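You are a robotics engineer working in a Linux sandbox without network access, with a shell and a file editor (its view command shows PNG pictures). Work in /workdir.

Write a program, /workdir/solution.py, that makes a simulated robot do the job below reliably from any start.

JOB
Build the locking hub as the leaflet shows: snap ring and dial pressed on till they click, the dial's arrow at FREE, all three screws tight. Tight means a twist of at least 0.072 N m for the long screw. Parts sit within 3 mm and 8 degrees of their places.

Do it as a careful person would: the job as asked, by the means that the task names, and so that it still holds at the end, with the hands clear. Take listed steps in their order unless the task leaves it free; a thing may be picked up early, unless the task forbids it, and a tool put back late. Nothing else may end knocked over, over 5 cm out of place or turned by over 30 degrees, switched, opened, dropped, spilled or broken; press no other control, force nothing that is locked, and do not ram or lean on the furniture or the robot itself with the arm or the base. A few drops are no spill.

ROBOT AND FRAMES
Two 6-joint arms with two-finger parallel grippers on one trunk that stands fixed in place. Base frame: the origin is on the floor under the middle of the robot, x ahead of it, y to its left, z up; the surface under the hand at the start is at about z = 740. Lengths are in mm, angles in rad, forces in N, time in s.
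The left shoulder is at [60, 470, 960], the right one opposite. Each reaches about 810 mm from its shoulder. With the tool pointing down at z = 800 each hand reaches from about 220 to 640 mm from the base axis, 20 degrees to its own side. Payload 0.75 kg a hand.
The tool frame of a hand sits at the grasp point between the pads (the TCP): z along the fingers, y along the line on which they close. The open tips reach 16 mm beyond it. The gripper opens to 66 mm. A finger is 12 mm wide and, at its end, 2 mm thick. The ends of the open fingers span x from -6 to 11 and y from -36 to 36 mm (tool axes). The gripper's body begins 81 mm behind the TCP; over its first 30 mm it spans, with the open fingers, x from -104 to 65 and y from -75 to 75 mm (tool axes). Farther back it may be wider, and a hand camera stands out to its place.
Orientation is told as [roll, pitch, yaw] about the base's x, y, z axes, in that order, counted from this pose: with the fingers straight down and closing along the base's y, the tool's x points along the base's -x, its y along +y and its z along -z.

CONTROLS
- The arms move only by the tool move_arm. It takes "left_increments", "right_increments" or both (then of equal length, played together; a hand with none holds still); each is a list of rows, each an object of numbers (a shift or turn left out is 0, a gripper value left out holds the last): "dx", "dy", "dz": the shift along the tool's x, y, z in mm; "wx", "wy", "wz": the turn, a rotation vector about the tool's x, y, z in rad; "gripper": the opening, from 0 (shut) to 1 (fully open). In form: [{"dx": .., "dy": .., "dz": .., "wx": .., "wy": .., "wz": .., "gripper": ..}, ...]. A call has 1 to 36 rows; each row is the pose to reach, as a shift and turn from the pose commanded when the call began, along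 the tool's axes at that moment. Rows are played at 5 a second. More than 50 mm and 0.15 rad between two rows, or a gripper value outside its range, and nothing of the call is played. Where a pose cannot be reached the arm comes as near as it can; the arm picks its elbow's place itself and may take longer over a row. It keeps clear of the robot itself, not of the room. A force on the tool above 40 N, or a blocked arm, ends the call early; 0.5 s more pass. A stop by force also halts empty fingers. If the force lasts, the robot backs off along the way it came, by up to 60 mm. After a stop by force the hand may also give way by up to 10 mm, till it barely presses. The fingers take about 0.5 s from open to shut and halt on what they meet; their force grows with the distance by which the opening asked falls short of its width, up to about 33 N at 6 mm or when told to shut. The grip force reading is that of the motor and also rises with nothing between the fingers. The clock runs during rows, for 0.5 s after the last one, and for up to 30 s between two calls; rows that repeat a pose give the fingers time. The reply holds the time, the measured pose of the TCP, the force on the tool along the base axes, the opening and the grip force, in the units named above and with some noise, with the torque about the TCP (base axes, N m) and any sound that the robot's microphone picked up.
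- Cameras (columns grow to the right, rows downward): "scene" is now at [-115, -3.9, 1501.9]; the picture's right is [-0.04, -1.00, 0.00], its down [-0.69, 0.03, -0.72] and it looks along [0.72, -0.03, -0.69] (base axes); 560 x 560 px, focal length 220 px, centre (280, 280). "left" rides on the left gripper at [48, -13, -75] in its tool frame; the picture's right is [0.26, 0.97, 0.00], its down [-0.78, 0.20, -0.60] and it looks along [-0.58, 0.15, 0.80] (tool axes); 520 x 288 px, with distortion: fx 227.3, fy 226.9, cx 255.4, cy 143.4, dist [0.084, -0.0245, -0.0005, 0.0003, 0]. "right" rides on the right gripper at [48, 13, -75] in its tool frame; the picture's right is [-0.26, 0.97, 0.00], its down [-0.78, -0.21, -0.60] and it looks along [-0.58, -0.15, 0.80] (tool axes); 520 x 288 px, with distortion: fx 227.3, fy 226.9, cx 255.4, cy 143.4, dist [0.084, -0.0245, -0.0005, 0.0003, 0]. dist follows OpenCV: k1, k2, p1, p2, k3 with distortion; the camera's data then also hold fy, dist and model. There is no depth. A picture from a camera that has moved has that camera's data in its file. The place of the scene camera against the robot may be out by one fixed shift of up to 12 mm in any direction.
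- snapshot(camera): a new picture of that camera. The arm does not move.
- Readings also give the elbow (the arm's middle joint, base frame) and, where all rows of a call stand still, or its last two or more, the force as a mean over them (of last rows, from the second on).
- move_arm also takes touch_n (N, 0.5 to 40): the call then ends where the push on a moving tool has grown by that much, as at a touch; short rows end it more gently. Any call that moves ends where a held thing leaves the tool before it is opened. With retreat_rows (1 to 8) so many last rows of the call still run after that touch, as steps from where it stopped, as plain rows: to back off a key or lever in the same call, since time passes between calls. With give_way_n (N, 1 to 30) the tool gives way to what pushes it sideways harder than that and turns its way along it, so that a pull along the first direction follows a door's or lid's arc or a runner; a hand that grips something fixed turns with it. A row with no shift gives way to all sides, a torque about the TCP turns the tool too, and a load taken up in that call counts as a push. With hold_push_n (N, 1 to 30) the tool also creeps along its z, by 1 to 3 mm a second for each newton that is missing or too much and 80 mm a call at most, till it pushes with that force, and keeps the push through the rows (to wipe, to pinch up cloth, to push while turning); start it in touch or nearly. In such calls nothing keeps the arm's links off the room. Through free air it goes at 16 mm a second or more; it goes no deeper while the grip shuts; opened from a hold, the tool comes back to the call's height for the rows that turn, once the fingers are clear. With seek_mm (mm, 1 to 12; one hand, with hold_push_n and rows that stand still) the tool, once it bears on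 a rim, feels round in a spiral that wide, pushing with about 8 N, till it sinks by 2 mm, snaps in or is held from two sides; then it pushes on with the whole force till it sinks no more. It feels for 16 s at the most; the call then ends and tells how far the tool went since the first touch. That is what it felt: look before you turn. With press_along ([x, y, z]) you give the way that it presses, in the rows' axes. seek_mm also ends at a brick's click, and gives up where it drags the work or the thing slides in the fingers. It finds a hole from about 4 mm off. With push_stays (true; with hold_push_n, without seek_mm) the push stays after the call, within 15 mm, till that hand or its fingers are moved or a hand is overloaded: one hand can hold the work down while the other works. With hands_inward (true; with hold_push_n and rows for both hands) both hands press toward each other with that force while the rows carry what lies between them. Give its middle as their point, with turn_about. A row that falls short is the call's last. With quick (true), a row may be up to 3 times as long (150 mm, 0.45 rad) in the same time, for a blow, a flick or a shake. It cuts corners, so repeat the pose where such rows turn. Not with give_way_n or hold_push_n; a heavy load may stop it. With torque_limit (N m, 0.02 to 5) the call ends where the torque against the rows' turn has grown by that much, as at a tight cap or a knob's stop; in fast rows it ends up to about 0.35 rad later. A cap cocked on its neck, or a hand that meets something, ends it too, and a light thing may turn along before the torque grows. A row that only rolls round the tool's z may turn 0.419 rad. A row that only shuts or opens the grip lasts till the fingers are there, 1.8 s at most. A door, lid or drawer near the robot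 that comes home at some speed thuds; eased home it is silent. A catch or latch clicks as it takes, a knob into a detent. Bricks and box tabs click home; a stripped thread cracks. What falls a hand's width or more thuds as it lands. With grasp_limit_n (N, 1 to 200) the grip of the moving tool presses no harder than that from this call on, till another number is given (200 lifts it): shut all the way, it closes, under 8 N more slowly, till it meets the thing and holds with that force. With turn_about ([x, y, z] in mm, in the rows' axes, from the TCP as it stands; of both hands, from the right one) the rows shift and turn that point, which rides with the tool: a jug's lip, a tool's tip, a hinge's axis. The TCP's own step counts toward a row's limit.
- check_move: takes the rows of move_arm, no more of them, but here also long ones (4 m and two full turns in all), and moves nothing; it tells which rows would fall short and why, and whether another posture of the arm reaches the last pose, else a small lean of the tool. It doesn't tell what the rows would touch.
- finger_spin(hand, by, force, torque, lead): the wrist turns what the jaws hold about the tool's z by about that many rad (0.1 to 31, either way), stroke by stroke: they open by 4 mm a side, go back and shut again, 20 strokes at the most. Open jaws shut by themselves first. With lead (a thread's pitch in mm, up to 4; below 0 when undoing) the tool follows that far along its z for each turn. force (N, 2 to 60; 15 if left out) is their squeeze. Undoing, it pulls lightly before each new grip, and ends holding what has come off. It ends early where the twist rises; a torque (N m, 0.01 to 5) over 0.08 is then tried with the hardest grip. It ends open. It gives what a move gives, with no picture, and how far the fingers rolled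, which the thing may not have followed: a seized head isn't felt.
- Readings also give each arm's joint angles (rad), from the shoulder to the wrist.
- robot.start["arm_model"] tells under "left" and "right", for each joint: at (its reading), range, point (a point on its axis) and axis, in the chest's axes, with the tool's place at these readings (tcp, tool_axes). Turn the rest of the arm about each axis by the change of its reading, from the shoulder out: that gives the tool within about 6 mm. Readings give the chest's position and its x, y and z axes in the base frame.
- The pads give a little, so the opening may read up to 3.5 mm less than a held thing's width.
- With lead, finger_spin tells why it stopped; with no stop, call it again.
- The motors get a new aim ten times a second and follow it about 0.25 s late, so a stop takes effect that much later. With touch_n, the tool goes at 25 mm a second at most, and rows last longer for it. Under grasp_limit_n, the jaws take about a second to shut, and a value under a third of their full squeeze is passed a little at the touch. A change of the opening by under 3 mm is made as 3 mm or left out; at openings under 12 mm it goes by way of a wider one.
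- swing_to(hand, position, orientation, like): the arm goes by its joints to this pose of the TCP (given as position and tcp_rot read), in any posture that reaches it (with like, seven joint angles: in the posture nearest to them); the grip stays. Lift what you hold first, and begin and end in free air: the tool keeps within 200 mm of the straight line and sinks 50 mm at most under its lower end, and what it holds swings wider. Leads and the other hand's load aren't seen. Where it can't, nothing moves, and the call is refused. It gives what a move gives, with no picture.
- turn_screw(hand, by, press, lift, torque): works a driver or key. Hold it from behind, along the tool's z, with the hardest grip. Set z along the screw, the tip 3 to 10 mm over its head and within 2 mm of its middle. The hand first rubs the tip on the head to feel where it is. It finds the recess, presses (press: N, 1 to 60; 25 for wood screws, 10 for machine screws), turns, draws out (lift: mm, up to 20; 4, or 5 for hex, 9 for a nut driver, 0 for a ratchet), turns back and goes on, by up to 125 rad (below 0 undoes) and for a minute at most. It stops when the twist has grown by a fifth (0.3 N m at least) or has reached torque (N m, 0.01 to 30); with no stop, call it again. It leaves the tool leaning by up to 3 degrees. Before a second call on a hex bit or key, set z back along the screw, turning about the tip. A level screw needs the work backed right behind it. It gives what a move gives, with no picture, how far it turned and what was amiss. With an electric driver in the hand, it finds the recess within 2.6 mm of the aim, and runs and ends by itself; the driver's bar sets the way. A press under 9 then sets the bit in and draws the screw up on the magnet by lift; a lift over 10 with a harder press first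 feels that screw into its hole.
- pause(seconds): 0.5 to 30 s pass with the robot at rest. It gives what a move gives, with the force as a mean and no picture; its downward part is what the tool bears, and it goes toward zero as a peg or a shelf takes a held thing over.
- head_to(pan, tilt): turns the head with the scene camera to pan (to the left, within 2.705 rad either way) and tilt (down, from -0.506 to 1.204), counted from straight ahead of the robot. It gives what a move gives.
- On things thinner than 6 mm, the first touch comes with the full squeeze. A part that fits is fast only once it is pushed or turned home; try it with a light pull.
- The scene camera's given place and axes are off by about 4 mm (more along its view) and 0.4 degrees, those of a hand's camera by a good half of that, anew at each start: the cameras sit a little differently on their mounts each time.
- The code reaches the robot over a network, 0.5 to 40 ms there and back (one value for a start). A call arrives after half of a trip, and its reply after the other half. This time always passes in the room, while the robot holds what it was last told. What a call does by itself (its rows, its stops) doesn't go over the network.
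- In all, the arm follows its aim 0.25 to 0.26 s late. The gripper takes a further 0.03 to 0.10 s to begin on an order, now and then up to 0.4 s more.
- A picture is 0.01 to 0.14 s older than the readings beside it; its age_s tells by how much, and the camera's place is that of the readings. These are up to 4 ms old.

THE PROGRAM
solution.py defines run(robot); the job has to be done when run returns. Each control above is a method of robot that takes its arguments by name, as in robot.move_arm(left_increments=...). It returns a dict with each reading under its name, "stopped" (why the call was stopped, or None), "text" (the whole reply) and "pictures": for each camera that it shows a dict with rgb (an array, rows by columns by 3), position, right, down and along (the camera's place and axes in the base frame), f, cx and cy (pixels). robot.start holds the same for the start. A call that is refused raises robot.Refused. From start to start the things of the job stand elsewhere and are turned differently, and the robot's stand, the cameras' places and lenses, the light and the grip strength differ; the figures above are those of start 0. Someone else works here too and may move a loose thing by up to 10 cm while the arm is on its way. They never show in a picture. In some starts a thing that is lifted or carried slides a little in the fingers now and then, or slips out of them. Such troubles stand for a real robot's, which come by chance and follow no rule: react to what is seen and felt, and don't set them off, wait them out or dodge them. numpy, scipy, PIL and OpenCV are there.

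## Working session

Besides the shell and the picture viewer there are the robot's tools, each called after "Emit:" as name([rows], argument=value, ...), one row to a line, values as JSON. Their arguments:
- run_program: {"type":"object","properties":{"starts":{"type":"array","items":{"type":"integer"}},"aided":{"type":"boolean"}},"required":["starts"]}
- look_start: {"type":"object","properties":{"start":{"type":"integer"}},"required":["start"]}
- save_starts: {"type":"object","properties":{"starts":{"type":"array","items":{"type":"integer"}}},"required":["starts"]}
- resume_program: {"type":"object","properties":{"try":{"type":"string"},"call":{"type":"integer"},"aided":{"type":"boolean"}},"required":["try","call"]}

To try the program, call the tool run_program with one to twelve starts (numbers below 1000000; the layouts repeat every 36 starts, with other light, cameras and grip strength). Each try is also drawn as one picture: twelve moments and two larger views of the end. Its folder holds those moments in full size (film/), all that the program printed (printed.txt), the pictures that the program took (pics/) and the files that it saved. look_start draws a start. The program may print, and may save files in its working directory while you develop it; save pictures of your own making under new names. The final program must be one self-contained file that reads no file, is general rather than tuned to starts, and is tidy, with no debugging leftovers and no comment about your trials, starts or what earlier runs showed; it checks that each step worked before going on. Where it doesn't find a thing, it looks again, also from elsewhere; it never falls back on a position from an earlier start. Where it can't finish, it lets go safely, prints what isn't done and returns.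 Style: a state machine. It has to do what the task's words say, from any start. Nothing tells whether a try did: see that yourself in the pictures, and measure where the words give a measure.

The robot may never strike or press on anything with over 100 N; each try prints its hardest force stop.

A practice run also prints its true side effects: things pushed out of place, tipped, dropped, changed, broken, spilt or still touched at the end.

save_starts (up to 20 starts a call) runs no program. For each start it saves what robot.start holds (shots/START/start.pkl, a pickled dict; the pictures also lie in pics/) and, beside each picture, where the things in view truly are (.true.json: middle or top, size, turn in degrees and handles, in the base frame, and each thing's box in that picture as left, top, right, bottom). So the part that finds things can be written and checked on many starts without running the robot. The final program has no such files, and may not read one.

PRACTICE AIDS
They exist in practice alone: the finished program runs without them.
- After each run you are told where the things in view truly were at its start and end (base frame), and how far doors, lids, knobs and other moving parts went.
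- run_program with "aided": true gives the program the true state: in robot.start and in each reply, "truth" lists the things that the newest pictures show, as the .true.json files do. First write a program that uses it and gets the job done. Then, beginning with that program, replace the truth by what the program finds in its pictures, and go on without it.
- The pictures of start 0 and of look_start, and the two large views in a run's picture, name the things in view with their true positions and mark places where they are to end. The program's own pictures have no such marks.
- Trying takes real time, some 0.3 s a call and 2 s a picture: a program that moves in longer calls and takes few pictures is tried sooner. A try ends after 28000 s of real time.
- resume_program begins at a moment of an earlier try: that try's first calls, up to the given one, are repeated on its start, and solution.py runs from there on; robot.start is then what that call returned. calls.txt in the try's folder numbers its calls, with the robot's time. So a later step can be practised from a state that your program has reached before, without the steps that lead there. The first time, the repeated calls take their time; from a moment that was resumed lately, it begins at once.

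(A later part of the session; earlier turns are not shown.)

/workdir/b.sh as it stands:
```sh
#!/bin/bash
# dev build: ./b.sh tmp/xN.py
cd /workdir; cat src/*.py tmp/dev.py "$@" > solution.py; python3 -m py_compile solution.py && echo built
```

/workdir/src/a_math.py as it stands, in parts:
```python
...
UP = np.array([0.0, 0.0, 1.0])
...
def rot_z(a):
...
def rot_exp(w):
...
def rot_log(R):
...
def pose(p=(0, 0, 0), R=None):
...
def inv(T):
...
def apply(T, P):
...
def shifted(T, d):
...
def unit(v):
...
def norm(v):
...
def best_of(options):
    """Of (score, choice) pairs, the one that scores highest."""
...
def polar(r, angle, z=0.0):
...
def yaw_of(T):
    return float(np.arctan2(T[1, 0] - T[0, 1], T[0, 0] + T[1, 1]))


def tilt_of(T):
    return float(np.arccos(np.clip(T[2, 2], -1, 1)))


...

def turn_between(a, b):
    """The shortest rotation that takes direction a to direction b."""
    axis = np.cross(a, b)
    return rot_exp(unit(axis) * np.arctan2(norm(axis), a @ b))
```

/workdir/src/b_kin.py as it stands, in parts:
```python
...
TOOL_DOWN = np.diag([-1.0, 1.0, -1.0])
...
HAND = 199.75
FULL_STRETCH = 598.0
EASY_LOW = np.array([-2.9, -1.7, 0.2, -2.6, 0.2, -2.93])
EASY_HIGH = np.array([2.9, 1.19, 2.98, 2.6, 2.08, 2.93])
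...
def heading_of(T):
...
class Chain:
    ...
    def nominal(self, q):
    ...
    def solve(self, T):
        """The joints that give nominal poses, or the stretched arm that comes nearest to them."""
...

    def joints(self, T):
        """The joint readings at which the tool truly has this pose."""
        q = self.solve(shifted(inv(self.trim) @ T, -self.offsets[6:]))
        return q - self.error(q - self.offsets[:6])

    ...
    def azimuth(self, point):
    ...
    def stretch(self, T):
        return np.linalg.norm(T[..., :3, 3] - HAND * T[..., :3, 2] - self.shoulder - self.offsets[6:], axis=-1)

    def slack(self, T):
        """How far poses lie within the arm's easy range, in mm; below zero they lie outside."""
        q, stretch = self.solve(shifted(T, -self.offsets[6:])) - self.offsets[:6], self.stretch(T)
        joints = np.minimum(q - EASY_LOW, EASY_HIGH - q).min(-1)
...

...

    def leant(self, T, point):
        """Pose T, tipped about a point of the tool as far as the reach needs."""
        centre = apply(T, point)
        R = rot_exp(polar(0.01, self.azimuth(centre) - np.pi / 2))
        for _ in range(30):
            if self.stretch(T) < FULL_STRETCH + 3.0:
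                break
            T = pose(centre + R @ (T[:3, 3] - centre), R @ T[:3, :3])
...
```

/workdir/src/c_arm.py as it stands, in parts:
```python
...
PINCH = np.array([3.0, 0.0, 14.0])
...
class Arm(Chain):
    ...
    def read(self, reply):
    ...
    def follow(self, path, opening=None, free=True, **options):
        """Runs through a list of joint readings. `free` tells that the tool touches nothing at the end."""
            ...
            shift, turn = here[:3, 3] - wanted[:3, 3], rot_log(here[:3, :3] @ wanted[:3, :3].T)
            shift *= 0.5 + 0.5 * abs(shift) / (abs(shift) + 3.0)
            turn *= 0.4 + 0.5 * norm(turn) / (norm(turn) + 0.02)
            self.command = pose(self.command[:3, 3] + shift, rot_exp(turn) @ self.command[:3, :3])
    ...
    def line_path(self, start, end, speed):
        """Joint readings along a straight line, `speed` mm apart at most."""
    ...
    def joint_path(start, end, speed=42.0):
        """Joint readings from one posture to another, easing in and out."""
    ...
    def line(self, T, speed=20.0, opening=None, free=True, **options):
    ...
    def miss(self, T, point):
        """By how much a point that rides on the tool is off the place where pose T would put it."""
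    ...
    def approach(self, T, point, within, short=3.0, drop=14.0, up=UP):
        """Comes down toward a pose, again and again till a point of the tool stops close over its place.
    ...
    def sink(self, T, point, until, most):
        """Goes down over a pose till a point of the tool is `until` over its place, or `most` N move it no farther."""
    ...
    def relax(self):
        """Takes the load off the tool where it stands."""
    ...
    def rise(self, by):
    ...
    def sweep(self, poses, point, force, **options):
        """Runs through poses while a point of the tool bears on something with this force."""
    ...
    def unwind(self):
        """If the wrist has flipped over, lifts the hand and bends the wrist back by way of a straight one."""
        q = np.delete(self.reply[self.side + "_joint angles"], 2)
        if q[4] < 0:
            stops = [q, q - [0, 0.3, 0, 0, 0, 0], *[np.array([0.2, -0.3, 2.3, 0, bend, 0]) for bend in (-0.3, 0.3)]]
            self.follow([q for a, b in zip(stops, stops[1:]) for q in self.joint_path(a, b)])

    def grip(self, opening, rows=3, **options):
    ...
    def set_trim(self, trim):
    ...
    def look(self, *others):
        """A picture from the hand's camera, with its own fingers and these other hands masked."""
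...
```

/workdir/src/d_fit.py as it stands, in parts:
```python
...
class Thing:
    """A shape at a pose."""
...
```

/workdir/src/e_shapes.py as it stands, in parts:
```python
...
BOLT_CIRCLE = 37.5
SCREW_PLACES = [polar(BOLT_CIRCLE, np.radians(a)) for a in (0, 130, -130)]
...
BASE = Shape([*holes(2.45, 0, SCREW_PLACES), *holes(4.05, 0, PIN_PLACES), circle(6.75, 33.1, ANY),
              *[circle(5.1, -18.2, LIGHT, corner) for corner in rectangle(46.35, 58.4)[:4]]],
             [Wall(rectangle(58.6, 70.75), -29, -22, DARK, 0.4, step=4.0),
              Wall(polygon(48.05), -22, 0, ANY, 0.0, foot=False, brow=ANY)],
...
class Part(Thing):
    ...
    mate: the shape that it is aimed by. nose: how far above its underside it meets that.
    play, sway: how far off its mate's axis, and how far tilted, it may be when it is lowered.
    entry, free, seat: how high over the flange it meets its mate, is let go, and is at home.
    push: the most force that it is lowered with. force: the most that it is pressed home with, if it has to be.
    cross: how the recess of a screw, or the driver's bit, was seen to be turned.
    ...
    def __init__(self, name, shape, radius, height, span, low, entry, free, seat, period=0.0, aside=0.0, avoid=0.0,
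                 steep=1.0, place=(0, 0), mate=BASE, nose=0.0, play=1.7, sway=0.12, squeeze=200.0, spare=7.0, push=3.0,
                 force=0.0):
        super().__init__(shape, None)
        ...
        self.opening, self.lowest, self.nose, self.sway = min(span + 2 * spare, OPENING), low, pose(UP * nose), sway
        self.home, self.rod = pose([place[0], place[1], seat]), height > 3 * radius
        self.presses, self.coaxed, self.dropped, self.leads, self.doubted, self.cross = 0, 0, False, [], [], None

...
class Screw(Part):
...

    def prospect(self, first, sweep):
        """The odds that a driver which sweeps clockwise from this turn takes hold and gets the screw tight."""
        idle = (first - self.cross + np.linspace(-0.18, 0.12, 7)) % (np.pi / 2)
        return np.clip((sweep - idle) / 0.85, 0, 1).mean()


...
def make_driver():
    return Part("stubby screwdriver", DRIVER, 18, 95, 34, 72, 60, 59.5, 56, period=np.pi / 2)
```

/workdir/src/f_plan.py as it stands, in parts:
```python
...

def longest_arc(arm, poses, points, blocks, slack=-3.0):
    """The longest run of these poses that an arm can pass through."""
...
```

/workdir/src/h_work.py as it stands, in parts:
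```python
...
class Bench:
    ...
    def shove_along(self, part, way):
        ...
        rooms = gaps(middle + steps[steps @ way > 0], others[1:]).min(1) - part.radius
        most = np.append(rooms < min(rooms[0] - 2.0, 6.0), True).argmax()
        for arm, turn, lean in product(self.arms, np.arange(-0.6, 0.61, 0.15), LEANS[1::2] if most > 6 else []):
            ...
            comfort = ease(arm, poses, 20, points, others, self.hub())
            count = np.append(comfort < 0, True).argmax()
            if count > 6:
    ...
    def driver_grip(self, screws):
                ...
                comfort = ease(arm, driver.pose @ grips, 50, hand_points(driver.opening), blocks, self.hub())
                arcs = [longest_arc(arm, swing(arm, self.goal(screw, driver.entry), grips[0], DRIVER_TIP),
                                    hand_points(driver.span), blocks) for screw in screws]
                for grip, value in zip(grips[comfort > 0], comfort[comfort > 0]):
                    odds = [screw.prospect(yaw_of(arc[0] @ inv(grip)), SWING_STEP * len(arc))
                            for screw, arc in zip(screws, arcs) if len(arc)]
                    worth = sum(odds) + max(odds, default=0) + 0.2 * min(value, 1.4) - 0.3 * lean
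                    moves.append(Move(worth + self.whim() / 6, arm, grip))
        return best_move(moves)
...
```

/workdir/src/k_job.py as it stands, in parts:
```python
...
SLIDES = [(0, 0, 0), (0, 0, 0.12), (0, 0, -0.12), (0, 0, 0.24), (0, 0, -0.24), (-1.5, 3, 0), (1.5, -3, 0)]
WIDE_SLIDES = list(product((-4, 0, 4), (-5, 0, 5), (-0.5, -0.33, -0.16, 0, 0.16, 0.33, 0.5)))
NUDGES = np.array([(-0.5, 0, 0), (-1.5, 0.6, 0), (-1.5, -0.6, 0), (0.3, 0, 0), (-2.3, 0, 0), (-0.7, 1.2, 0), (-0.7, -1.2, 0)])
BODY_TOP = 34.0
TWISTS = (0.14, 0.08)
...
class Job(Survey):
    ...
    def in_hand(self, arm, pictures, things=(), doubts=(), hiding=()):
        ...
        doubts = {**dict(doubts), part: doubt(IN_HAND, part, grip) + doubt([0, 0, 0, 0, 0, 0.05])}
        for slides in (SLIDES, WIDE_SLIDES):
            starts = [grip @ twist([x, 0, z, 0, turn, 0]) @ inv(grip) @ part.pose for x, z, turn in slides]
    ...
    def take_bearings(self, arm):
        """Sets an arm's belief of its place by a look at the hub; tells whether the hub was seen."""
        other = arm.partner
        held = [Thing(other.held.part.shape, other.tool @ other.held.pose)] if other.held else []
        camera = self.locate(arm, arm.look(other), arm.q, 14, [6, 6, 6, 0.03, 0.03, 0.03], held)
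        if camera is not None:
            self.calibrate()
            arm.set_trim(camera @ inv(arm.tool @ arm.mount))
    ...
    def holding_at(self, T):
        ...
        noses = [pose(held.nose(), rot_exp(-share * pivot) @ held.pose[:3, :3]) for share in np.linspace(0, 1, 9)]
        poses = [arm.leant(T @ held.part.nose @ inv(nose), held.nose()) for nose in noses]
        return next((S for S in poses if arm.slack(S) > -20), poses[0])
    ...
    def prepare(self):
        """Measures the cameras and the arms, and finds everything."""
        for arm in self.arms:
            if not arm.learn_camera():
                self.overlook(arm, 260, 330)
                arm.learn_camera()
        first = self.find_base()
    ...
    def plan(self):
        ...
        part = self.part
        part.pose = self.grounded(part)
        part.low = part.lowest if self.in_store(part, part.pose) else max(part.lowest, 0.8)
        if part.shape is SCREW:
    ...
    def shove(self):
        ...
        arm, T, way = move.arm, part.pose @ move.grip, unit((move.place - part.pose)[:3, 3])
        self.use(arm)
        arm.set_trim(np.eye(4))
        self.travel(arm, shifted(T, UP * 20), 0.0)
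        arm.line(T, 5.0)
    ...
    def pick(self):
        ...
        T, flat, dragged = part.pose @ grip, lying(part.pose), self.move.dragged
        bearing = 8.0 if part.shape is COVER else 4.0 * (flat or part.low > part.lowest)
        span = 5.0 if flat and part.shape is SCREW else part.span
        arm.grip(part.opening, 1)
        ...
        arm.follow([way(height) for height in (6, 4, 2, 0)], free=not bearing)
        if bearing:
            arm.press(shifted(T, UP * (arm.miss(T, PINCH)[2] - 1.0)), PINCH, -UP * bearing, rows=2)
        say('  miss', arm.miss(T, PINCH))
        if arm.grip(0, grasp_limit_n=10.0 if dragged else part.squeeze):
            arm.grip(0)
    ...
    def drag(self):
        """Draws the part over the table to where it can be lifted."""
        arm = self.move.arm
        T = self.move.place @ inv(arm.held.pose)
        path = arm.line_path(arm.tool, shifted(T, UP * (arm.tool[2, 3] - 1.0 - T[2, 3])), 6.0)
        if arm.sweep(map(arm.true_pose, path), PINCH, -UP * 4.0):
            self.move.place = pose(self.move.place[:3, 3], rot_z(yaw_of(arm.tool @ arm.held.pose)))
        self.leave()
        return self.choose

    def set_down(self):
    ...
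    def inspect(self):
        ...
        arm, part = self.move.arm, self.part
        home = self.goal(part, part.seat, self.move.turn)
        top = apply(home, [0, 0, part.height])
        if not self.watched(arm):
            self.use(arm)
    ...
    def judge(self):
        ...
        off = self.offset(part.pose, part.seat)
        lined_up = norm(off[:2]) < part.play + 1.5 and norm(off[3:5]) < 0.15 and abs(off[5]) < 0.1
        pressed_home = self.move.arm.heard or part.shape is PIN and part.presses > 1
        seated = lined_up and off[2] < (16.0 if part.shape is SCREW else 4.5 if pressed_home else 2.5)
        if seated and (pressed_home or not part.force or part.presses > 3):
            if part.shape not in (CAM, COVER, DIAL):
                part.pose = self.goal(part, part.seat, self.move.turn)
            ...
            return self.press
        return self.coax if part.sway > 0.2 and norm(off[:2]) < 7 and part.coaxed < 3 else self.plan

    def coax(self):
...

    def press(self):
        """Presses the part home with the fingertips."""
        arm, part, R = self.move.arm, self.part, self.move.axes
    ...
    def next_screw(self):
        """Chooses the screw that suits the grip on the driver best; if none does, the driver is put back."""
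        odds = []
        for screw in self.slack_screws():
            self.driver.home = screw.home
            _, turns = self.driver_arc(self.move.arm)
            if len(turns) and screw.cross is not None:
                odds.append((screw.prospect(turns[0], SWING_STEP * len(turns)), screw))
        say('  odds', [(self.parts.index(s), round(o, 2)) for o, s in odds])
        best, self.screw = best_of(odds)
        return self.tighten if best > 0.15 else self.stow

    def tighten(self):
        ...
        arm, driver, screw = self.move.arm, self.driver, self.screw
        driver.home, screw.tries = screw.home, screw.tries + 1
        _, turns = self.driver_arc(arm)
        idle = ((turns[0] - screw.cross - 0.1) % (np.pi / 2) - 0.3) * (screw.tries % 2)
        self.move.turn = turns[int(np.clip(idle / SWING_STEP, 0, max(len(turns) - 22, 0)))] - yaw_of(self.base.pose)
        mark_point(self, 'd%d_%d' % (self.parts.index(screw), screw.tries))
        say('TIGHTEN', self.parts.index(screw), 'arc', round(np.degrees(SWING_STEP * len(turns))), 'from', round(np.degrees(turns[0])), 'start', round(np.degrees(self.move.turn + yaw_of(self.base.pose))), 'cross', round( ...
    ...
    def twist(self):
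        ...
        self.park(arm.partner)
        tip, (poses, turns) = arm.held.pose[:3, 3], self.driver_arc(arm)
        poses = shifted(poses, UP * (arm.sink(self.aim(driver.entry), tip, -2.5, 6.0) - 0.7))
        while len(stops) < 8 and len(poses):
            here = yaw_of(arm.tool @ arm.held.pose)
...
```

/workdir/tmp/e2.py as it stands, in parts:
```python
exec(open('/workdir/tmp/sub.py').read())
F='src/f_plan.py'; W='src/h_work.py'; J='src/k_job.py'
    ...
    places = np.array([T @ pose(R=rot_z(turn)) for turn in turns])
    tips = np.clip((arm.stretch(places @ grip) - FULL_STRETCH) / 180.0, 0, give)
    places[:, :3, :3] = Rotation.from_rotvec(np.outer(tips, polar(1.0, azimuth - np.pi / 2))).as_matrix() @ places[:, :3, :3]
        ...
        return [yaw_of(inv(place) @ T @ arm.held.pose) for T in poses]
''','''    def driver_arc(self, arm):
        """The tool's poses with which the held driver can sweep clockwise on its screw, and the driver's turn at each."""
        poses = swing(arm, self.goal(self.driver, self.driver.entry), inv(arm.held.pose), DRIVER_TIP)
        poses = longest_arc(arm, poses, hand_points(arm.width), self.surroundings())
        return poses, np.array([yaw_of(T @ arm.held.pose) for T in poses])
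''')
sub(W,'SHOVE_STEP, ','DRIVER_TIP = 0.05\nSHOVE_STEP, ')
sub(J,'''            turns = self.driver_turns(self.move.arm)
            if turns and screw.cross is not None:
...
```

```bash
cd /workdir && cat tmp/sub.py && cat > tmp/e1.py <<'E'
exec(open('tmp/sub.py').read())
A,B,C,E_,F,H,I,K = ['src/%s.py'%n for n in 'a_math b_kin c_arm e_shapes f_plan h_work i_survey k_job'.split()]
sub(A, '''    return float(np.arctan2(T[1, 0] - T[0, 1], T[0, 0] + T[1, 1]))''', '''    return np.arctan2(T[..., 1, 0] - T[..., 0, 1], T[..., 0, 0] + T[..., 1, 1])''')
sub(A, '''    return float(np.arccos(np.clip(T[2, 2], -1, 1)))''', '''    return np.arccos(np.clip(T[..., 2, 2], -1, 1))''')
sub(A, '''def turn_between(a, b):
    """The shortest rotation that takes direction a to direction b."""
    axis = np.cross(a, b)
    return rot_exp(unit(axis) * np.arctan2(norm(axis), a @ b))

''', '''def first_of(flags):
    """The place of the first flag that is set, or their number."""
    return int(np.append(flags, True).argmax())
''')
# 1 stretch with trim
sub(B, '''FULL_STRETCH = 598.0
''', '''FULL_STRETCH, EASY_STRETCH = 598.0, 594.0
''')
sub(B, '''    def joints(self, T):
        """The joint readings at which the tool truly has this pose."""
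        q = self.solve(shifted(inv(self.trim) @ T, -self.offsets[6:]))
''', '''    def as_drawn(self, T):
        """True poses as those of an arm whose shoulder is in its place."""
        return shifted(inv(self.trim) @ T, -self.offsets[6:])

    def joints(self, T):
        """The joint readings at which the tool truly has this pose."""
        q = self.solve(self.as_drawn(T))
''')
sub(B, '''        return np.linalg.norm(T[..., :3, 3] - HAND * T[..., :3, 2] - self.shoulder - self.offsets[6:], axis=-1)''',
'''        T = self.as_drawn(T)
        return np.linalg.norm(T[..., :3, 3] - HAND * T[..., :3, 2] - self.shoulder, axis=-1)''')
sub(B, '''self.solve(shifted(T, -self.offsets[6:])) - self.offsets[:6], self.stretch(T)''', '''self.solve(self.as_drawn(T)) - self.offsets[:6], self.stretch(T)''')
sub(B, '''    def leant(self, T, point):
        """Pose T, tipped about a point of the tool as far as the reach needs."""
        centre = apply(T, point)
        R = rot_exp(polar(0.01, self.azimuth(centre) - np.pi / 2))
        for _ in range(30):
            if self.stretch(T) < FULL_STRETCH + 3.0:
''', '''    def leant(self, T, point, give=0.0):
        """Pose T, tipped about a point of the tool as far as the reach needs, and by up to `give` to ease it."""
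        centre = apply(T, point)
        R = rot_exp(polar(0.01, self.azimuth(centre) - np.pi / 2))
        for step in range(30):
            if self.stretch(T) < (EASY_STRETCH if 0.01 * (step + 0.5) < give else FULL_STRETCH + 3.0):
''')
# 3 clip
sub(C, '''            shift *= 0.5 + 0.5 * abs(shift) / (abs(shift) + 3.0)
''', '''            shift = np.clip(shift * (0.5 + 0.5 * abs(shift) / (abs(shift) + 3.0)), -8.0, 8.0)
''')
# 5 unwind
sub(C, '''        """If the wrist has flipped over, lifts the hand and bends the wrist back by way of a straight one."""
        q = np.delete(self.reply[self.side + "_joint angles"], 2)
        if q[4] < 0:
            stops = [q, q - [0, 0.3, 0, 0, 0, 0], *[np.array([0.2, -0.3, 2.3, 0, bend, 0]) for bend in (-0.3, 0.3)]]
            self.follow([q for a, b in zip(stops, stops[1:]) for q in self.joint_path(a, b)])
''', '''        """If the wrist is straight, flipped or wound up, lifts the hand and swings the arm to its rest."""
        q = np.delete(self.reply[self.side + "_joint angles"], 2)
        if q[4] < 0.1 or abs(q[[3, 5]]).max() > 2.97:
            for self.goal in (np.clip(q - [0, 0.3, 0, 0, 0, 0], -2.97, 2.97), self.joints(self.rest)):
                T = self.nominal(self.goal)
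                angles = Rotation.from_matrix(T[:3, :3] @ TOOL_DOWN).as_euler("xyz")
                self.read(self.robot.swing_to(hand=self.side, position=T[:3, 3].tolist(), orientation=angles.tolist(),
                                              like=np.insert(self.goal, 2, 0).tolist()))
                self.command = T
''')
# 2 driver
sub(E_, '''    play, sway: how far off its mate's axis, and how far tilted, it may be when it is lowered.
''', '''    play, sway: how far off its mate's axis, and how far tilted, it may be when it is lowered.
    give: how far it may be tipped to ease the arm's reach.
''')
sub(E_, '''push=3.0,
                 force=0.0):''', '''push=3.0,
                 force=0.0, give=0.0):''')
sub(E_, '''        self.home, self.rod = pose([place[0], place[1], seat]), height > 3 * radius
''', '''        self.home, self.rod, self.give = pose([place[0], place[1], seat]), height > 3 * radius, give
''')
sub(E_, '''    def prospect(self, first, sweep):
        """The odds that a driver which sweeps clockwise from this turn takes hold and gets the screw tight."""
        idle = (first - self.cross + np.linspace(-0.18, 0.12, 7)) % (np.pi / 2)
        return np.clip((sweep - idle) / 0.85, 0, 1).mean()
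''', '''    def prospect(self, places):
        """Of the poses through which a driver can sweep clockwise, the best to begin with, after its odds.

        Every other try follows one that may have turned the screw, so that the recess's turn is not known.
        """
        doubts = np.linspace(0, 1.35, 7) if self.tries % 2 else np.linspace(-0.28, 0.12, 7)
        idle = (yaw_of(places)[:, None] - self.cross + doubts) % (np.pi / 2)
        left = SWING_STEP * np.arange(len(places), 0, -1)[:, None] - idle
        odds = np.clip(left / 0.85, 0, 1).mean(1) * (1 - 4 * tilt_of(places)) - 0.1 * idle.mean(1) + 0.02 * left.mean(1)
        return best_of(zip(odds, places))
''')
sub(E_, '''59.5, 56, period=np.pi / 2)''', '''59.5, 56, period=np.pi / 2, give=0.07)''')
sub(F, '''(arm.stretch(places @ grip) - FULL_STRETCH) / 180.0''', '''(arm.stretch(places @ grip) - EASY_STRETCH) / 180.0''')
sub(F, '''def longest_arc(arm, poses, points, blocks, slack=-3.0):''', '''def longest_arc(arm, poses, points, blocks, slack):''')
sub(H, '''DRIVER_TIP = 0.05
''', '')
sub(H, '''                arcs = [longest_arc(arm, swing(arm, self.goal(screw, driver.entry), grips[0], DRIVER_TIP),
                                    hand_points(driver.span), blocks) for screw in screws]
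                for grip, value in zip(grips[comfort > 0], comfort[comfort > 0]):
                    odds = [screw.prospect(yaw_of(arc[0] @ inv(grip)), SWING_STEP * len(arc))
                            for screw, arc in zip(screws, arcs) if len(arc)]
                    worth = sum(odds) + max(odds, default=0) + 0.2 * min(value, 1.4) - 0.3 * lean
''', '''                arcs = [longest_arc(arm, swing(arm, self.goal(screw, driver.entry), grips[0], driver.give),
                                    hand_points(driver.span), blocks, 2.0) for screw in screws]
                for grip, value in zip(grips[comfort > 0], comfort[comfort > 0]):
                    odds = [screw.prospect(arc @ inv(grip))[0] for screw, arc in zip(screws, arcs)]
                    worth = sum(odds) + max(odds) + 0.2 * min(value, 1.4) - 0.15 * lean
''')
sub(H, '''    def driver_arc(self, arm):
        """The tool's poses with which the held driver can sweep clockwise on its screw, and the driver's turn at each."""
        poses = swing(arm, self.goal(self.driver, self.driver.entry), inv(arm.held.pose), DRIVER_TIP)
        poses = longest_arc(arm, poses, hand_points(arm.width), self.surroundings())
        return poses, np.array([yaw_of(T @ arm.held.pose) for T in poses])
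''', '''    def driver_arc(self, arm, screw):
        """The poses through which the held driver can sweep clockwise on a screw."""
        poses = swing(arm, self.goal(screw, self.driver.entry), inv(arm.held.pose), self.driver.give)
        return longest_arc(arm, poses, hand_points(arm.width), self.surroundings(), -1.0) @ arm.held.pose

    def cover_handle(self, arm, cover):
        """The screw hole by which, and the tool's axes with which, the shut fingertips can best turn the cover."""
        options = []
        for place, lean in product(SCREW_PLACES, (0.4, 0.5, 0.6, 0.7)):
            hole = place + UP * cover.height
            poses = np.array([pinch_pose(apply(cover.pose, hole), heading, lean) for heading in HEADINGS])
            comfort = ease(arm, poses, 20, hand_points(0.0), self.surroundings(cover), self.hub())
            options += [(value + 0.5 * abs(T[:3, 1] @ unit(np.cross(UP, place))) - lean + self.whim(), (hole, T[:3, :3]))
                        for value, T in zip(comfort, poses)]
        return best_of(options)[1]
''')
sub(H, '''        most = np.append(rooms < min(rooms[0] - 2.0, 6.0), True).argmax()''', '''        most = first_of(rooms < min(rooms[0] - 2.0, 6.0))''')
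sub(H, '''            count = np.append(comfort < 0, True).argmax()''', '''            count = first_of(comfort < 0)''')
sub(K, '''        poses = [arm.leant(T @ held.part.nose @ inv(nose), held.nose()) for nose in noses]''', '''        poses = [arm.leant(T @ held.part.nose @ inv(nose), held.nose(), held.part.give) for nose in noses]''')
sub(K, '''        odds = []
        for screw in self.slack_screws():
            self.driver.home = screw.home
            _, turns = self.driver_arc(self.move.arm)
            if len(turns) and screw.cross is not None:
                odds.append((screw.prospect(turns[0], SWING_STEP * len(turns)), screw))
        say('  odds', [(self.parts.index(s), round(o, 2)) for o, s in odds])
        best, self.screw = best_of(odds)
        return self.tighten if best > 0.15 else self.stow
''', '''        arm = self.move.arm
        odds = [(screw.prospect(self.driver_arc(arm, screw))[0], screw) for screw in self.slack_screws() if screw.cross is not None]
        say('  odds', [(self.parts.index(s), round(o, 2)) for o, s in odds], 'pivot %.2f' % norm(rot_log((arm.held.pose @ self.move.grip)[:3, :3])))
        best, self.screw = best_of(odds)
        return self.tighten if best > 0.08 and tilt_of(arm.held.pose @ self.move.grip) < 0.3 else self.stow
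''')
sub(K, '''        driver.home, screw.tries = screw.home, screw.tries + 1
        _, turns = self.driver_arc(arm)
        idle = ((turns[0] - screw.cross - 0.1) % (np.pi / 2) - 0.3) * (screw.tries % 2)
        self.move.turn = turns[int(np.clip(idle / SWING_STEP, 0, max(len(turns) - 22, 0)))] - yaw_of(self.base.pose)
''', '''        self.move.turn = yaw_of(screw.prospect(self.driver_arc(arm, screw))[1]) - yaw_of(self.base.pose)
        driver.home, screw.tries = screw.home, screw.tries + 1
        turns = yaw_of(self.driver_arc(arm, screw))
''')
sub(K, '''        tip, (poses, turns) = arm.held.pose[:3, 3], self.driver_arc(arm)
        poses = shifted(poses, UP * (arm.sink(self.aim(driver.entry), tip, -2.5, 6.0) - 0.7))
''', '''        tip, places = arm.held.pose[:3, 3], self.driver_arc(arm, self.screw)
        height = min(arm.sink(self.aim(driver.entry), tip, -2.5, 6.0), 0.5)
        poses, turns = shifted(places @ inv(arm.held.pose), UP * (height - 0.7)), yaw_of(places)
''')
# wider pivot search for the driver
sub(K, '''WIDE_SLIDES = list(product((-4, 0, 4), (-5, 0, 5), (-0.5, -0.33, -0.16, 0, 0.16, 0.33, 0.5)))
''', '''WIDE_SLIDES = list(product((-4, 0, 4), (-5, 0, 5), (-0.5, -0.33, -0.16, 0, 0.16, 0.33, 0.5)))
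SWIVELS = list(product((-4, 4), (-4, 4), (-1.0, -0.85, -0.68, 0.68, 0.85, 1.0)))
''')
sub(K, '''        for slides in (SLIDES, WIDE_SLIDES):''', '''        for slides in (SLIDES, WIDE_SLIDES + SWIVELS * (part is self.driver)):''')
# 4 hiding
sub(K, '''        other = arm.partner
        held = [Thing(other.held.part.shape, other.tool @ other.held.pose)] if other.held else []
        camera = self.locate(arm, arm.look(other), arm.q, 14, [6, 6, 6, 0.03, 0.03, 0.03], held)
''', '''        other = arm.partner
        place = other.tool @ other.held.pose if other.held else self.part.pose
        hiding = [] if place is None else [Thing(self.part.shape, place)] * (self.part not in self.fitted)
        camera = self.locate(arm, arm.look(other), arm.q, 14, [6, 6, 6, 0.03, 0.03, 0.03], hiding)
''')
sub(K, '''        home = self.goal(part, part.seat, self.move.turn)
        top = apply(home, [0, 0, part.height])
''', '''        home = self.goal(part, part.seat, self.move.turn)
        top, part.pose = apply(home, [0, 0, part.height]), home if part.pose is None else part.pose
''')
sub(K, '''        part.pose = self.grounded(part)
        part.low''', '''        for arm in self.arms:
            arm.set_trim(np.eye(4))
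        part.pose = self.grounded(part)
        part.low''')
sub(K, '''        self.use(arm)
        arm.set_trim(np.eye(4))
        self.travel(arm, shifted(T, UP * 20), 0.0)''', '''        self.use(arm)
        self.travel(arm, shifted(T, UP * 20), 0.0)''')
sub(K, '''        self.use(arm)
        arm.set_trim(np.eye(4))
        self.travel(arm, self.vantage(''', '''        self.use(arm)
        self.travel(arm, self.vantage(''')
# 5 drag
sub(K, '''        path = arm.line_path(arm.tool, shifted(T, UP * (arm.tool[2, 3] - 1.0 - T[2, 3])), 6.0)
        if arm.sweep(map(arm.true_pose, path), PINCH, -UP * 4.0):
            self.move.place = pose(self.move.place[:3, 3], rot_z(yaw_of(arm.tool @ arm.held.pose)))
        self.leave()
''', '''        path = arm.line_path(arm.tool, shifted(T, UP * (arm.tool[2, 3] - 1.0 - T[2, 3])), 6.0)
        poses = np.array([arm.tool, *map(arm.true_pose, path)])
        arm.sweep(poses[1:first_of(arm.slack(poses) < min(arm.slack(arm.tool), 0) - 4.0)], PINCH, -UP * 4.0)
        self.move.place = pose(self.move.place[:3, 3], rot_z(yaw_of(arm.tool @ arm.held.pose)))
        self.leave()
''')
# 6 cover pick
sub(K, '''        bearing = 8.0 if part.shape is COVER else 4.0 * (flat or part.low > part.lowest)
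''', '''        bearing = [8.0, 12.0, 16.0] if part.shape is COVER else [4.0] * bool(flat or part.low > part.lowest)
''')
sub(K, '''        if bearing:
            arm.press(shifted(T, UP * (arm.miss(T, PINCH)[2] - 1.0)), PINCH, -UP * bearing, rows=2)
        say('  miss', arm.miss(T, PINCH))
''', '''        for force in bearing:
            arm.press(shifted(T, UP * (arm.miss(T, PINCH)[2] - 1.0)), PINCH, -UP * force, rows=2)
            say('  miss', force, arm.miss(T, PINCH))
            if arm.miss(T, PINCH)[2] < 0.3:
                break
        if not bearing: say('  miss', arm.miss(T, PINCH))
''')
# 7 + 4 judge
sub(K, '''        lined_up = norm(off[:2]) < part.play + 1.5 and norm(off[3:5]) < 0.15 and abs(off[5]) < 0.1
        pressed_home = self.move.arm.heard or part.shape is PIN and part.presses > 1
''', '''        pressed_home = self.move.arm.heard or part.shape is PIN and part.presses > 1
        centred = norm(off[:2]) < part.play + 1.5 and norm(off[3:5]) < 0.15
        lined_up = centred and abs(off[5]) < (0.1 if part.shape is not DIAL else 0.125 if pressed_home else 0.07)
''')
sub(K, '''        return self.coax if part.sway > 0.2 and norm(off[:2]) < 7 and part.coaxed < 3 else self.plan
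''', '''        if part.shape is COVER and norm(off[:2]) < 7:
            return self.align if centred else self.coax
        return self.coax if part.sway > 0.2 and norm(off[:2]) < 7 and part.coaxed < 3 else self.plan
''')
sub(K, '''    def press(self):
        """Presses the part home with the fingertips."""''', '''    def align(self):
        """Turns the cover by a screw hole, with a corner of the shut fingertips, till it drops over the clutch ring's lugs."""
        arm, cover = self.move.arm, self.part
        error, (hole, R) = self.offset(cover.pose, cover.seat)[5], self.cover_handle(arm, cover)
        tip, turns = fingertip(R), -np.sign(error) * np.arange(0, abs(error) + 0.35, 0.035)
        poses = [pose(apply(cover.pose, rot_z(turn) @ hole) - R @ tip, R) for turn in turns]
        self.travel(arm, shifted(poses[0], UP * 16), 0.0)
        arm.approach(poses[0], tip, 0.7)
        arm.sink(poses[0], tip, -10.0, 3.0)
        start = apply(arm.tool, tip)
        say('ALIGN error %.1f' % np.degrees(error), 'hole', hole, 'heading %.0f lean %.2f' % (np.degrees(heading_of(poses[0])), np.arccos(-R[2, 2])), 'miss', arm.miss(poses[0], tip))
        for T in poses[1:]:
            stopped = arm.sweep([shifted(T, UP * (arm.miss(T, tip)[2] - 1.0))] * 2, tip, -UP * 5.0)
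            say('    step', rot_z(-np.arctan2(hole[1], hole[0])) @ cover.pose[:3, :3].T @ (apply(arm.tool, tip) - start), 'F', np.round(arm.force))
            if stopped or unit((T - poses[0])[:3, 3]) @ (apply(arm.tool, tip) - start) > BOLT_CIRCLE * abs(error) + 1.5:
                break
        arm.relax()
        arm.rise(22)
        return self.inspect

    def press(self):
        """Presses the part home with the fingertips."""''')
E
python3 tmp/e1.py; grep -n "turn_between\|DRIVER_TIP\|driver_arc\|SWING_STEP" src/*.py | cut -c1-140
```

```text
def sub(p, old, new):
    p='/workdir/src/'+p if '/' not in p else p
    s=open(p).read(); assert s.count(old)==1, (p, old, s.count(old)); open(p,'w').write(s.replace(old,new))
src/e_shapes.py:135:        left = SWING_STEP * np.arange(len(places), 0, -1)[:, None] - idle
src/f_plan.py:9:SWING_STEP = 0.06
src/f_plan.py:102:    turns = azimuth - heading_of(T @ grip) + np.arange(2.4, -2.4, -SWING_STEP)
src/h_work.py:327:        arm, _, poses = max(strokes, key=lambda stroke: min(SWING_STEP * len(stroke[2]), 2.0) - stroke[1] + self.whim())
src/h_work.py:328:        say('  stroke', arm.side, 'lean', _, 'span', round(np.degrees(SWING_STEP * len(poses))))
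src/h_work.py:346:    def driver_arc(self, arm, screw):
src/k_job.py:562:        odds = [(screw.prospect(self.driver_arc(arm, screw))[0], screw) for screw in self.slack_screws() if screw.cross is 
src/k_job.py:570:        self.move.turn = yaw_of(screw.prospect(self.driver_arc(arm, screw))[1]) - yaw_of(self.base.pose)
src/k_job.py:572:        turns = yaw_of(self.driver_arc(arm, screw))
src/k_job.py:574:        say('TIGHTEN', self.parts.index(screw), 'arc', round(np.degrees(SWING_STEP * len(turns))), 'from', round(np.degrees
src/k_job.py:591:        tip, places = arm.held.pose[:3, 3], self.driver_arc(arm, self.screw)
```

```bash
cd /workdir && python3 - <<'E'
exec(open('tmp/sub.py').read())
sub('c_arm.py', '''            for self.goal in (np.clip(q - [0, 0.3, 0, 0, 0, 0], -2.97, 2.97), self.joints(self.rest)):
                T = self.nominal(self.goal)
                angles = Rotation.from_matrix(T[:3, :3] @ TOOL_DOWN).as_euler("xyz")
                self.read(self.robot.swing_to(hand=self.side, position=T[:3, 3].tolist(), orientation=angles.tolist(),
                                              like=np.insert(self.goal, 2, 0).tolist()))
                self.command = T
''', '''            self.swing_to(np.clip(q - [0, 0.3, 0, 0, 0, 0], -2.97, 2.97))
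            self.swing_to(self.joints(self.rest))

    def swing_to(self, q):
        T = self.nominal(q)
        angles = Rotation.from_matrix(T[:3, :3] @ TOOL_DOWN).as_euler("xyz")
        self.read(self.robot.swing_to(hand=self.side, position=T[:3, 3].tolist(), orientation=angles.tolist(),
                                      like=np.insert(q, 2, 0).tolist()))
        self.goal, self.command = q, T
''')
E
cat > tmp/x28.py <<'E'
def run(robot):
    w = Job(Rec(robot))
    say(os.getcwd(), [k for k in robot.start], os.listdir('.'))
    for arm in w.arms:
        w.use(arm)
        for q in ([0.3, 0.45, 1.66, 2.5, 0.03, -2.6], [0.4, 0.45, 1.66, -0.3, -0.4, 0.5], [0.3, 0.4, 1.66, 0.3, 0.6, 3.02]):
            try:
                arm.swing_to(np.array(q))
                say(arm.side, 'at', arm.reply[arm.side + '_joint angles'], arm.tool[:3, 3], REC.t)
                arm.unwind()
                say('  now', arm.reply[arm.side + '_joint angles'], arm.miss(arm.rest, PINCH), REC.t)
                arm.line(shifted(arm.rest, [20, 0, -20]))
                say('  line', arm.miss(shifted(arm.rest, [20, 0, -20]), PINCH))
            except robot.Refused as e: say('refused', e)
E
./b.sh tmp/x28.py
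```

```text
built
```

Emit:
run_program(starts=[42], aided=true)

```text
start 42: the program ran to its end; ended at 51 s after 26 calls; force stops 0; side effects: none; picture: runs/059_start42/film.png
truly, at the start (base frame, mm): dowel pin middle [571.0, 341.0, 753.0], turned 38.0 degrees; dowel pin middle [428.0, 141.0, 753.0], turned 19.0 degrees; bronze thrust washer middle [412.0, 257.0, 766.0], turned -77.0 degrees; drive gear middle [389.0, 34.0, 750.0], turned -22.0 degrees; return spring middle [470.0, 33.0, 758.0], turned 87.0 degrees; hub body middle [467.0, -82.0, 757.0], turned -79.0 degrees; clutch ring middle [405.0, -249.0, 747.0], turned 48.0 degrees; nylon cam middle [513.0, -414.0, 753.0], turned -52.0 degrees; hub cover middle [609.0, -81.0, 750.0], turned -101.0 degrees; snap ring middle [423.0, 187.0, 767.0], turned -77.0 degrees; long screw middle [614.0, 274.0, 784.0], turned -101.0 degrees; long screw middle [606.0, 235.0, 784.0], turned -101.0 degrees; long screw middle [598.0, 196.0, 784.0], turned -101.0 degrees; hub dial middle [589.0, -192.0, 752.0], turned -97.0 degrees; gear board middle [448.0, 255.0, 753.0], turned -77.0 degrees; long screw holder middle [606.0, 235.0, 766.0], turned -101.0 degrees
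truly, at the end (base frame, mm): dowel pin middle [571.0, 341.0, 753.0], turned 38.0 degrees; dowel pin middle [428.0, 141.0, 753.0], turned 19.0 degrees; bronze thrust washer middle [412.0, 257.0, 766.0], turned -77.0 degrees; drive gear middle [389.0, 34.0, 750.0], turned -22.0 degrees; return spring middle [470.0, 33.0, 758.0], turned 87.0 degrees; hub body middle [467.0, -82.0, 757.0], turned -79.0 degrees; clutch ring middle [405.0, -249.0, 747.0], turned 48.0 degrees; nylon cam middle [513.0, -414.0, 753.0], turned -52.0 degrees; hub cover middle [609.0, -81.0, 750.0], turned -101.0 degrees; snap ring middle [423.0, 187.0, 767.0], turned -77.0 degrees; long screw middle [614.0, 274.0, 784.0], turned -101.0 degrees; long screw middle [606.0, 235.0, 784.0], turned -101.0 degrees; long screw middle [598.0, 196.0, 784.0], turned -101.0 degrees; hub dial middle [589.0, -192.0, 752.0], turned -97.0 degrees; gear board middle [448.0, 255.0, 753.0], turned -77.0 degrees; stubby screwdriver middle [600.0, -280.0, 794.0], turned -57.0 degrees
```

```bash
cd /workdir && cut -c1-260 runs/059_start42/dbg.txt; cat runs/059_start42/printed.txt | tail -5
```

```text
/workdir/runs/059_start42 ['stopped', 'text', 't', 'left_position', 'left_tcp_rot', 'left_wrist_force', 'left_ft_torque', 'left_gripper_width', 'left_finger_force', 'left_joint angles', 'left_elbow', 'right_position', 'right_tcp_rot', 'right_wrist_force', 'rig
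left at [0.3, 0.456, 0.0, 1.662, 2.379, 0.035, -2.478] [645.89 284.17 947.89] 7.3
  now [0.286, -0.307, 0.0, 2.176, 0.0, 1.281, 0.079] [ 0.6  -0.73 -4.07] 11.7
  line [-3.27  0.71 -7.13]
left at [0.4, 0.456, 0.0, 1.677, -0.29, -0.391, 0.49] [ 636.21  203.91 1005.83] 15.1
  now [0.288, -0.305, 0.0, 2.175, -0.003, 1.279, 0.091] [ 1.23 -0.53 -4.08] 18.8
  line [-3.9   1.96 -5.82]
left at [0.297, 0.403, 0.0, 1.677, 0.295, 0.6, 3.018] [552.12 284.94 890.9 ] 22.6
  now [0.284, -0.307, 0.0, 2.178, 0.003, 1.281, 0.087] [ 0.7  -1.02 -4.28] 26.5
  line [-3.28  1.95 -7.43]
right at [0.297, 0.456, 0.0, 1.677, 2.375, 0.033, -2.477] [ 642.73 -287.47  940.42] 30.9
  now [0.286, -0.304, 0.0, 2.173, 0.002, 1.288, 0.082] [ 0.43  1.28 -4.16] 35.3
  line [-3.19 -1.16 -6.43]
right at [0.398, 0.454, 0.0, 1.676, -0.309, -0.386, 0.508] [ 636.23 -204.04 1005.55] 38.7
  now [0.284, -0.304, 0.0, 2.173, 0.0, 1.286, 0.08] [ 0.96  0.56 -4.06] 42.4
  line [-3.16 -0.77 -5.53]
right at [0.298, 0.403, 0.0, 1.677, 0.291, 0.604, 3.021] [ 551.72 -284.95  891.1 ] 46.2
  now [0.284, -0.305, 0.0, 2.175, 0.003, 1.285, 0.087] [ 0.25  1.   -4.06] 50.0
  line [-3.71 -1.15 -6.22]
```

```bash
cd /workdir && cat > tmp/x29.py <<'E'
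def sanity(w):
    seen = []
    def stop(w, state):
        seen.append(state.__name__); say('STATE', state.__name__)
        if w.floors and not w.fitted:
            screws = [p for p in w.parts if p.shape is SCREW]
            w.parts = screws[:2] + [w.parts[-1]] + [p for p in w.parts[:-1] if p not in screws[:2]]
            screws[2].tight = True
            for k, s in enumerate(screws[:2]):
                s.mate = BASE; s.pose = w.goal(s, s.seat); s.owed = 0; s.cross = 0.3 * k; w.fitted.append(s)
        if state == w.choose and 'stow' in seen and 'run_down' not in seen and seen.count('study') > 1:
            for s in w.fitted: s.owed, s.cross = 2.0, None
        return seen.count('run_down') > 0 and state != w.run_down and seen[-2] == 'run_down'
    drive(w, w.prepare, stop, most=3, limit=1500)
def misturn(err):
    insert = Job.insert
    def wrapped(self):
        if self.part.shape is not COVER: return insert(self)
        turn = self.move.turn; self.move.turn += np.radians(err); say('MISTURN', err)
        try: return insert(self)
        finally: self.move.turn = turn
    wrapped.__name__ = 'insert'; Job.insert = wrapped
def run(robot):
    w = Job(Rec(robot)); n = int(os.getcwd().split('start')[-1])
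    if n == 42: return sanity(w)
    misturn([8, -8, 14, -14, 6, -6, 22, -10, 10, -5, 7][n % 11])
    drive(w, w.prepare, lambda w, state: len(w.fitted) >= 10, most=6, limit=2700)
E
./b.sh tmp/x29.py
```

```text
built
```

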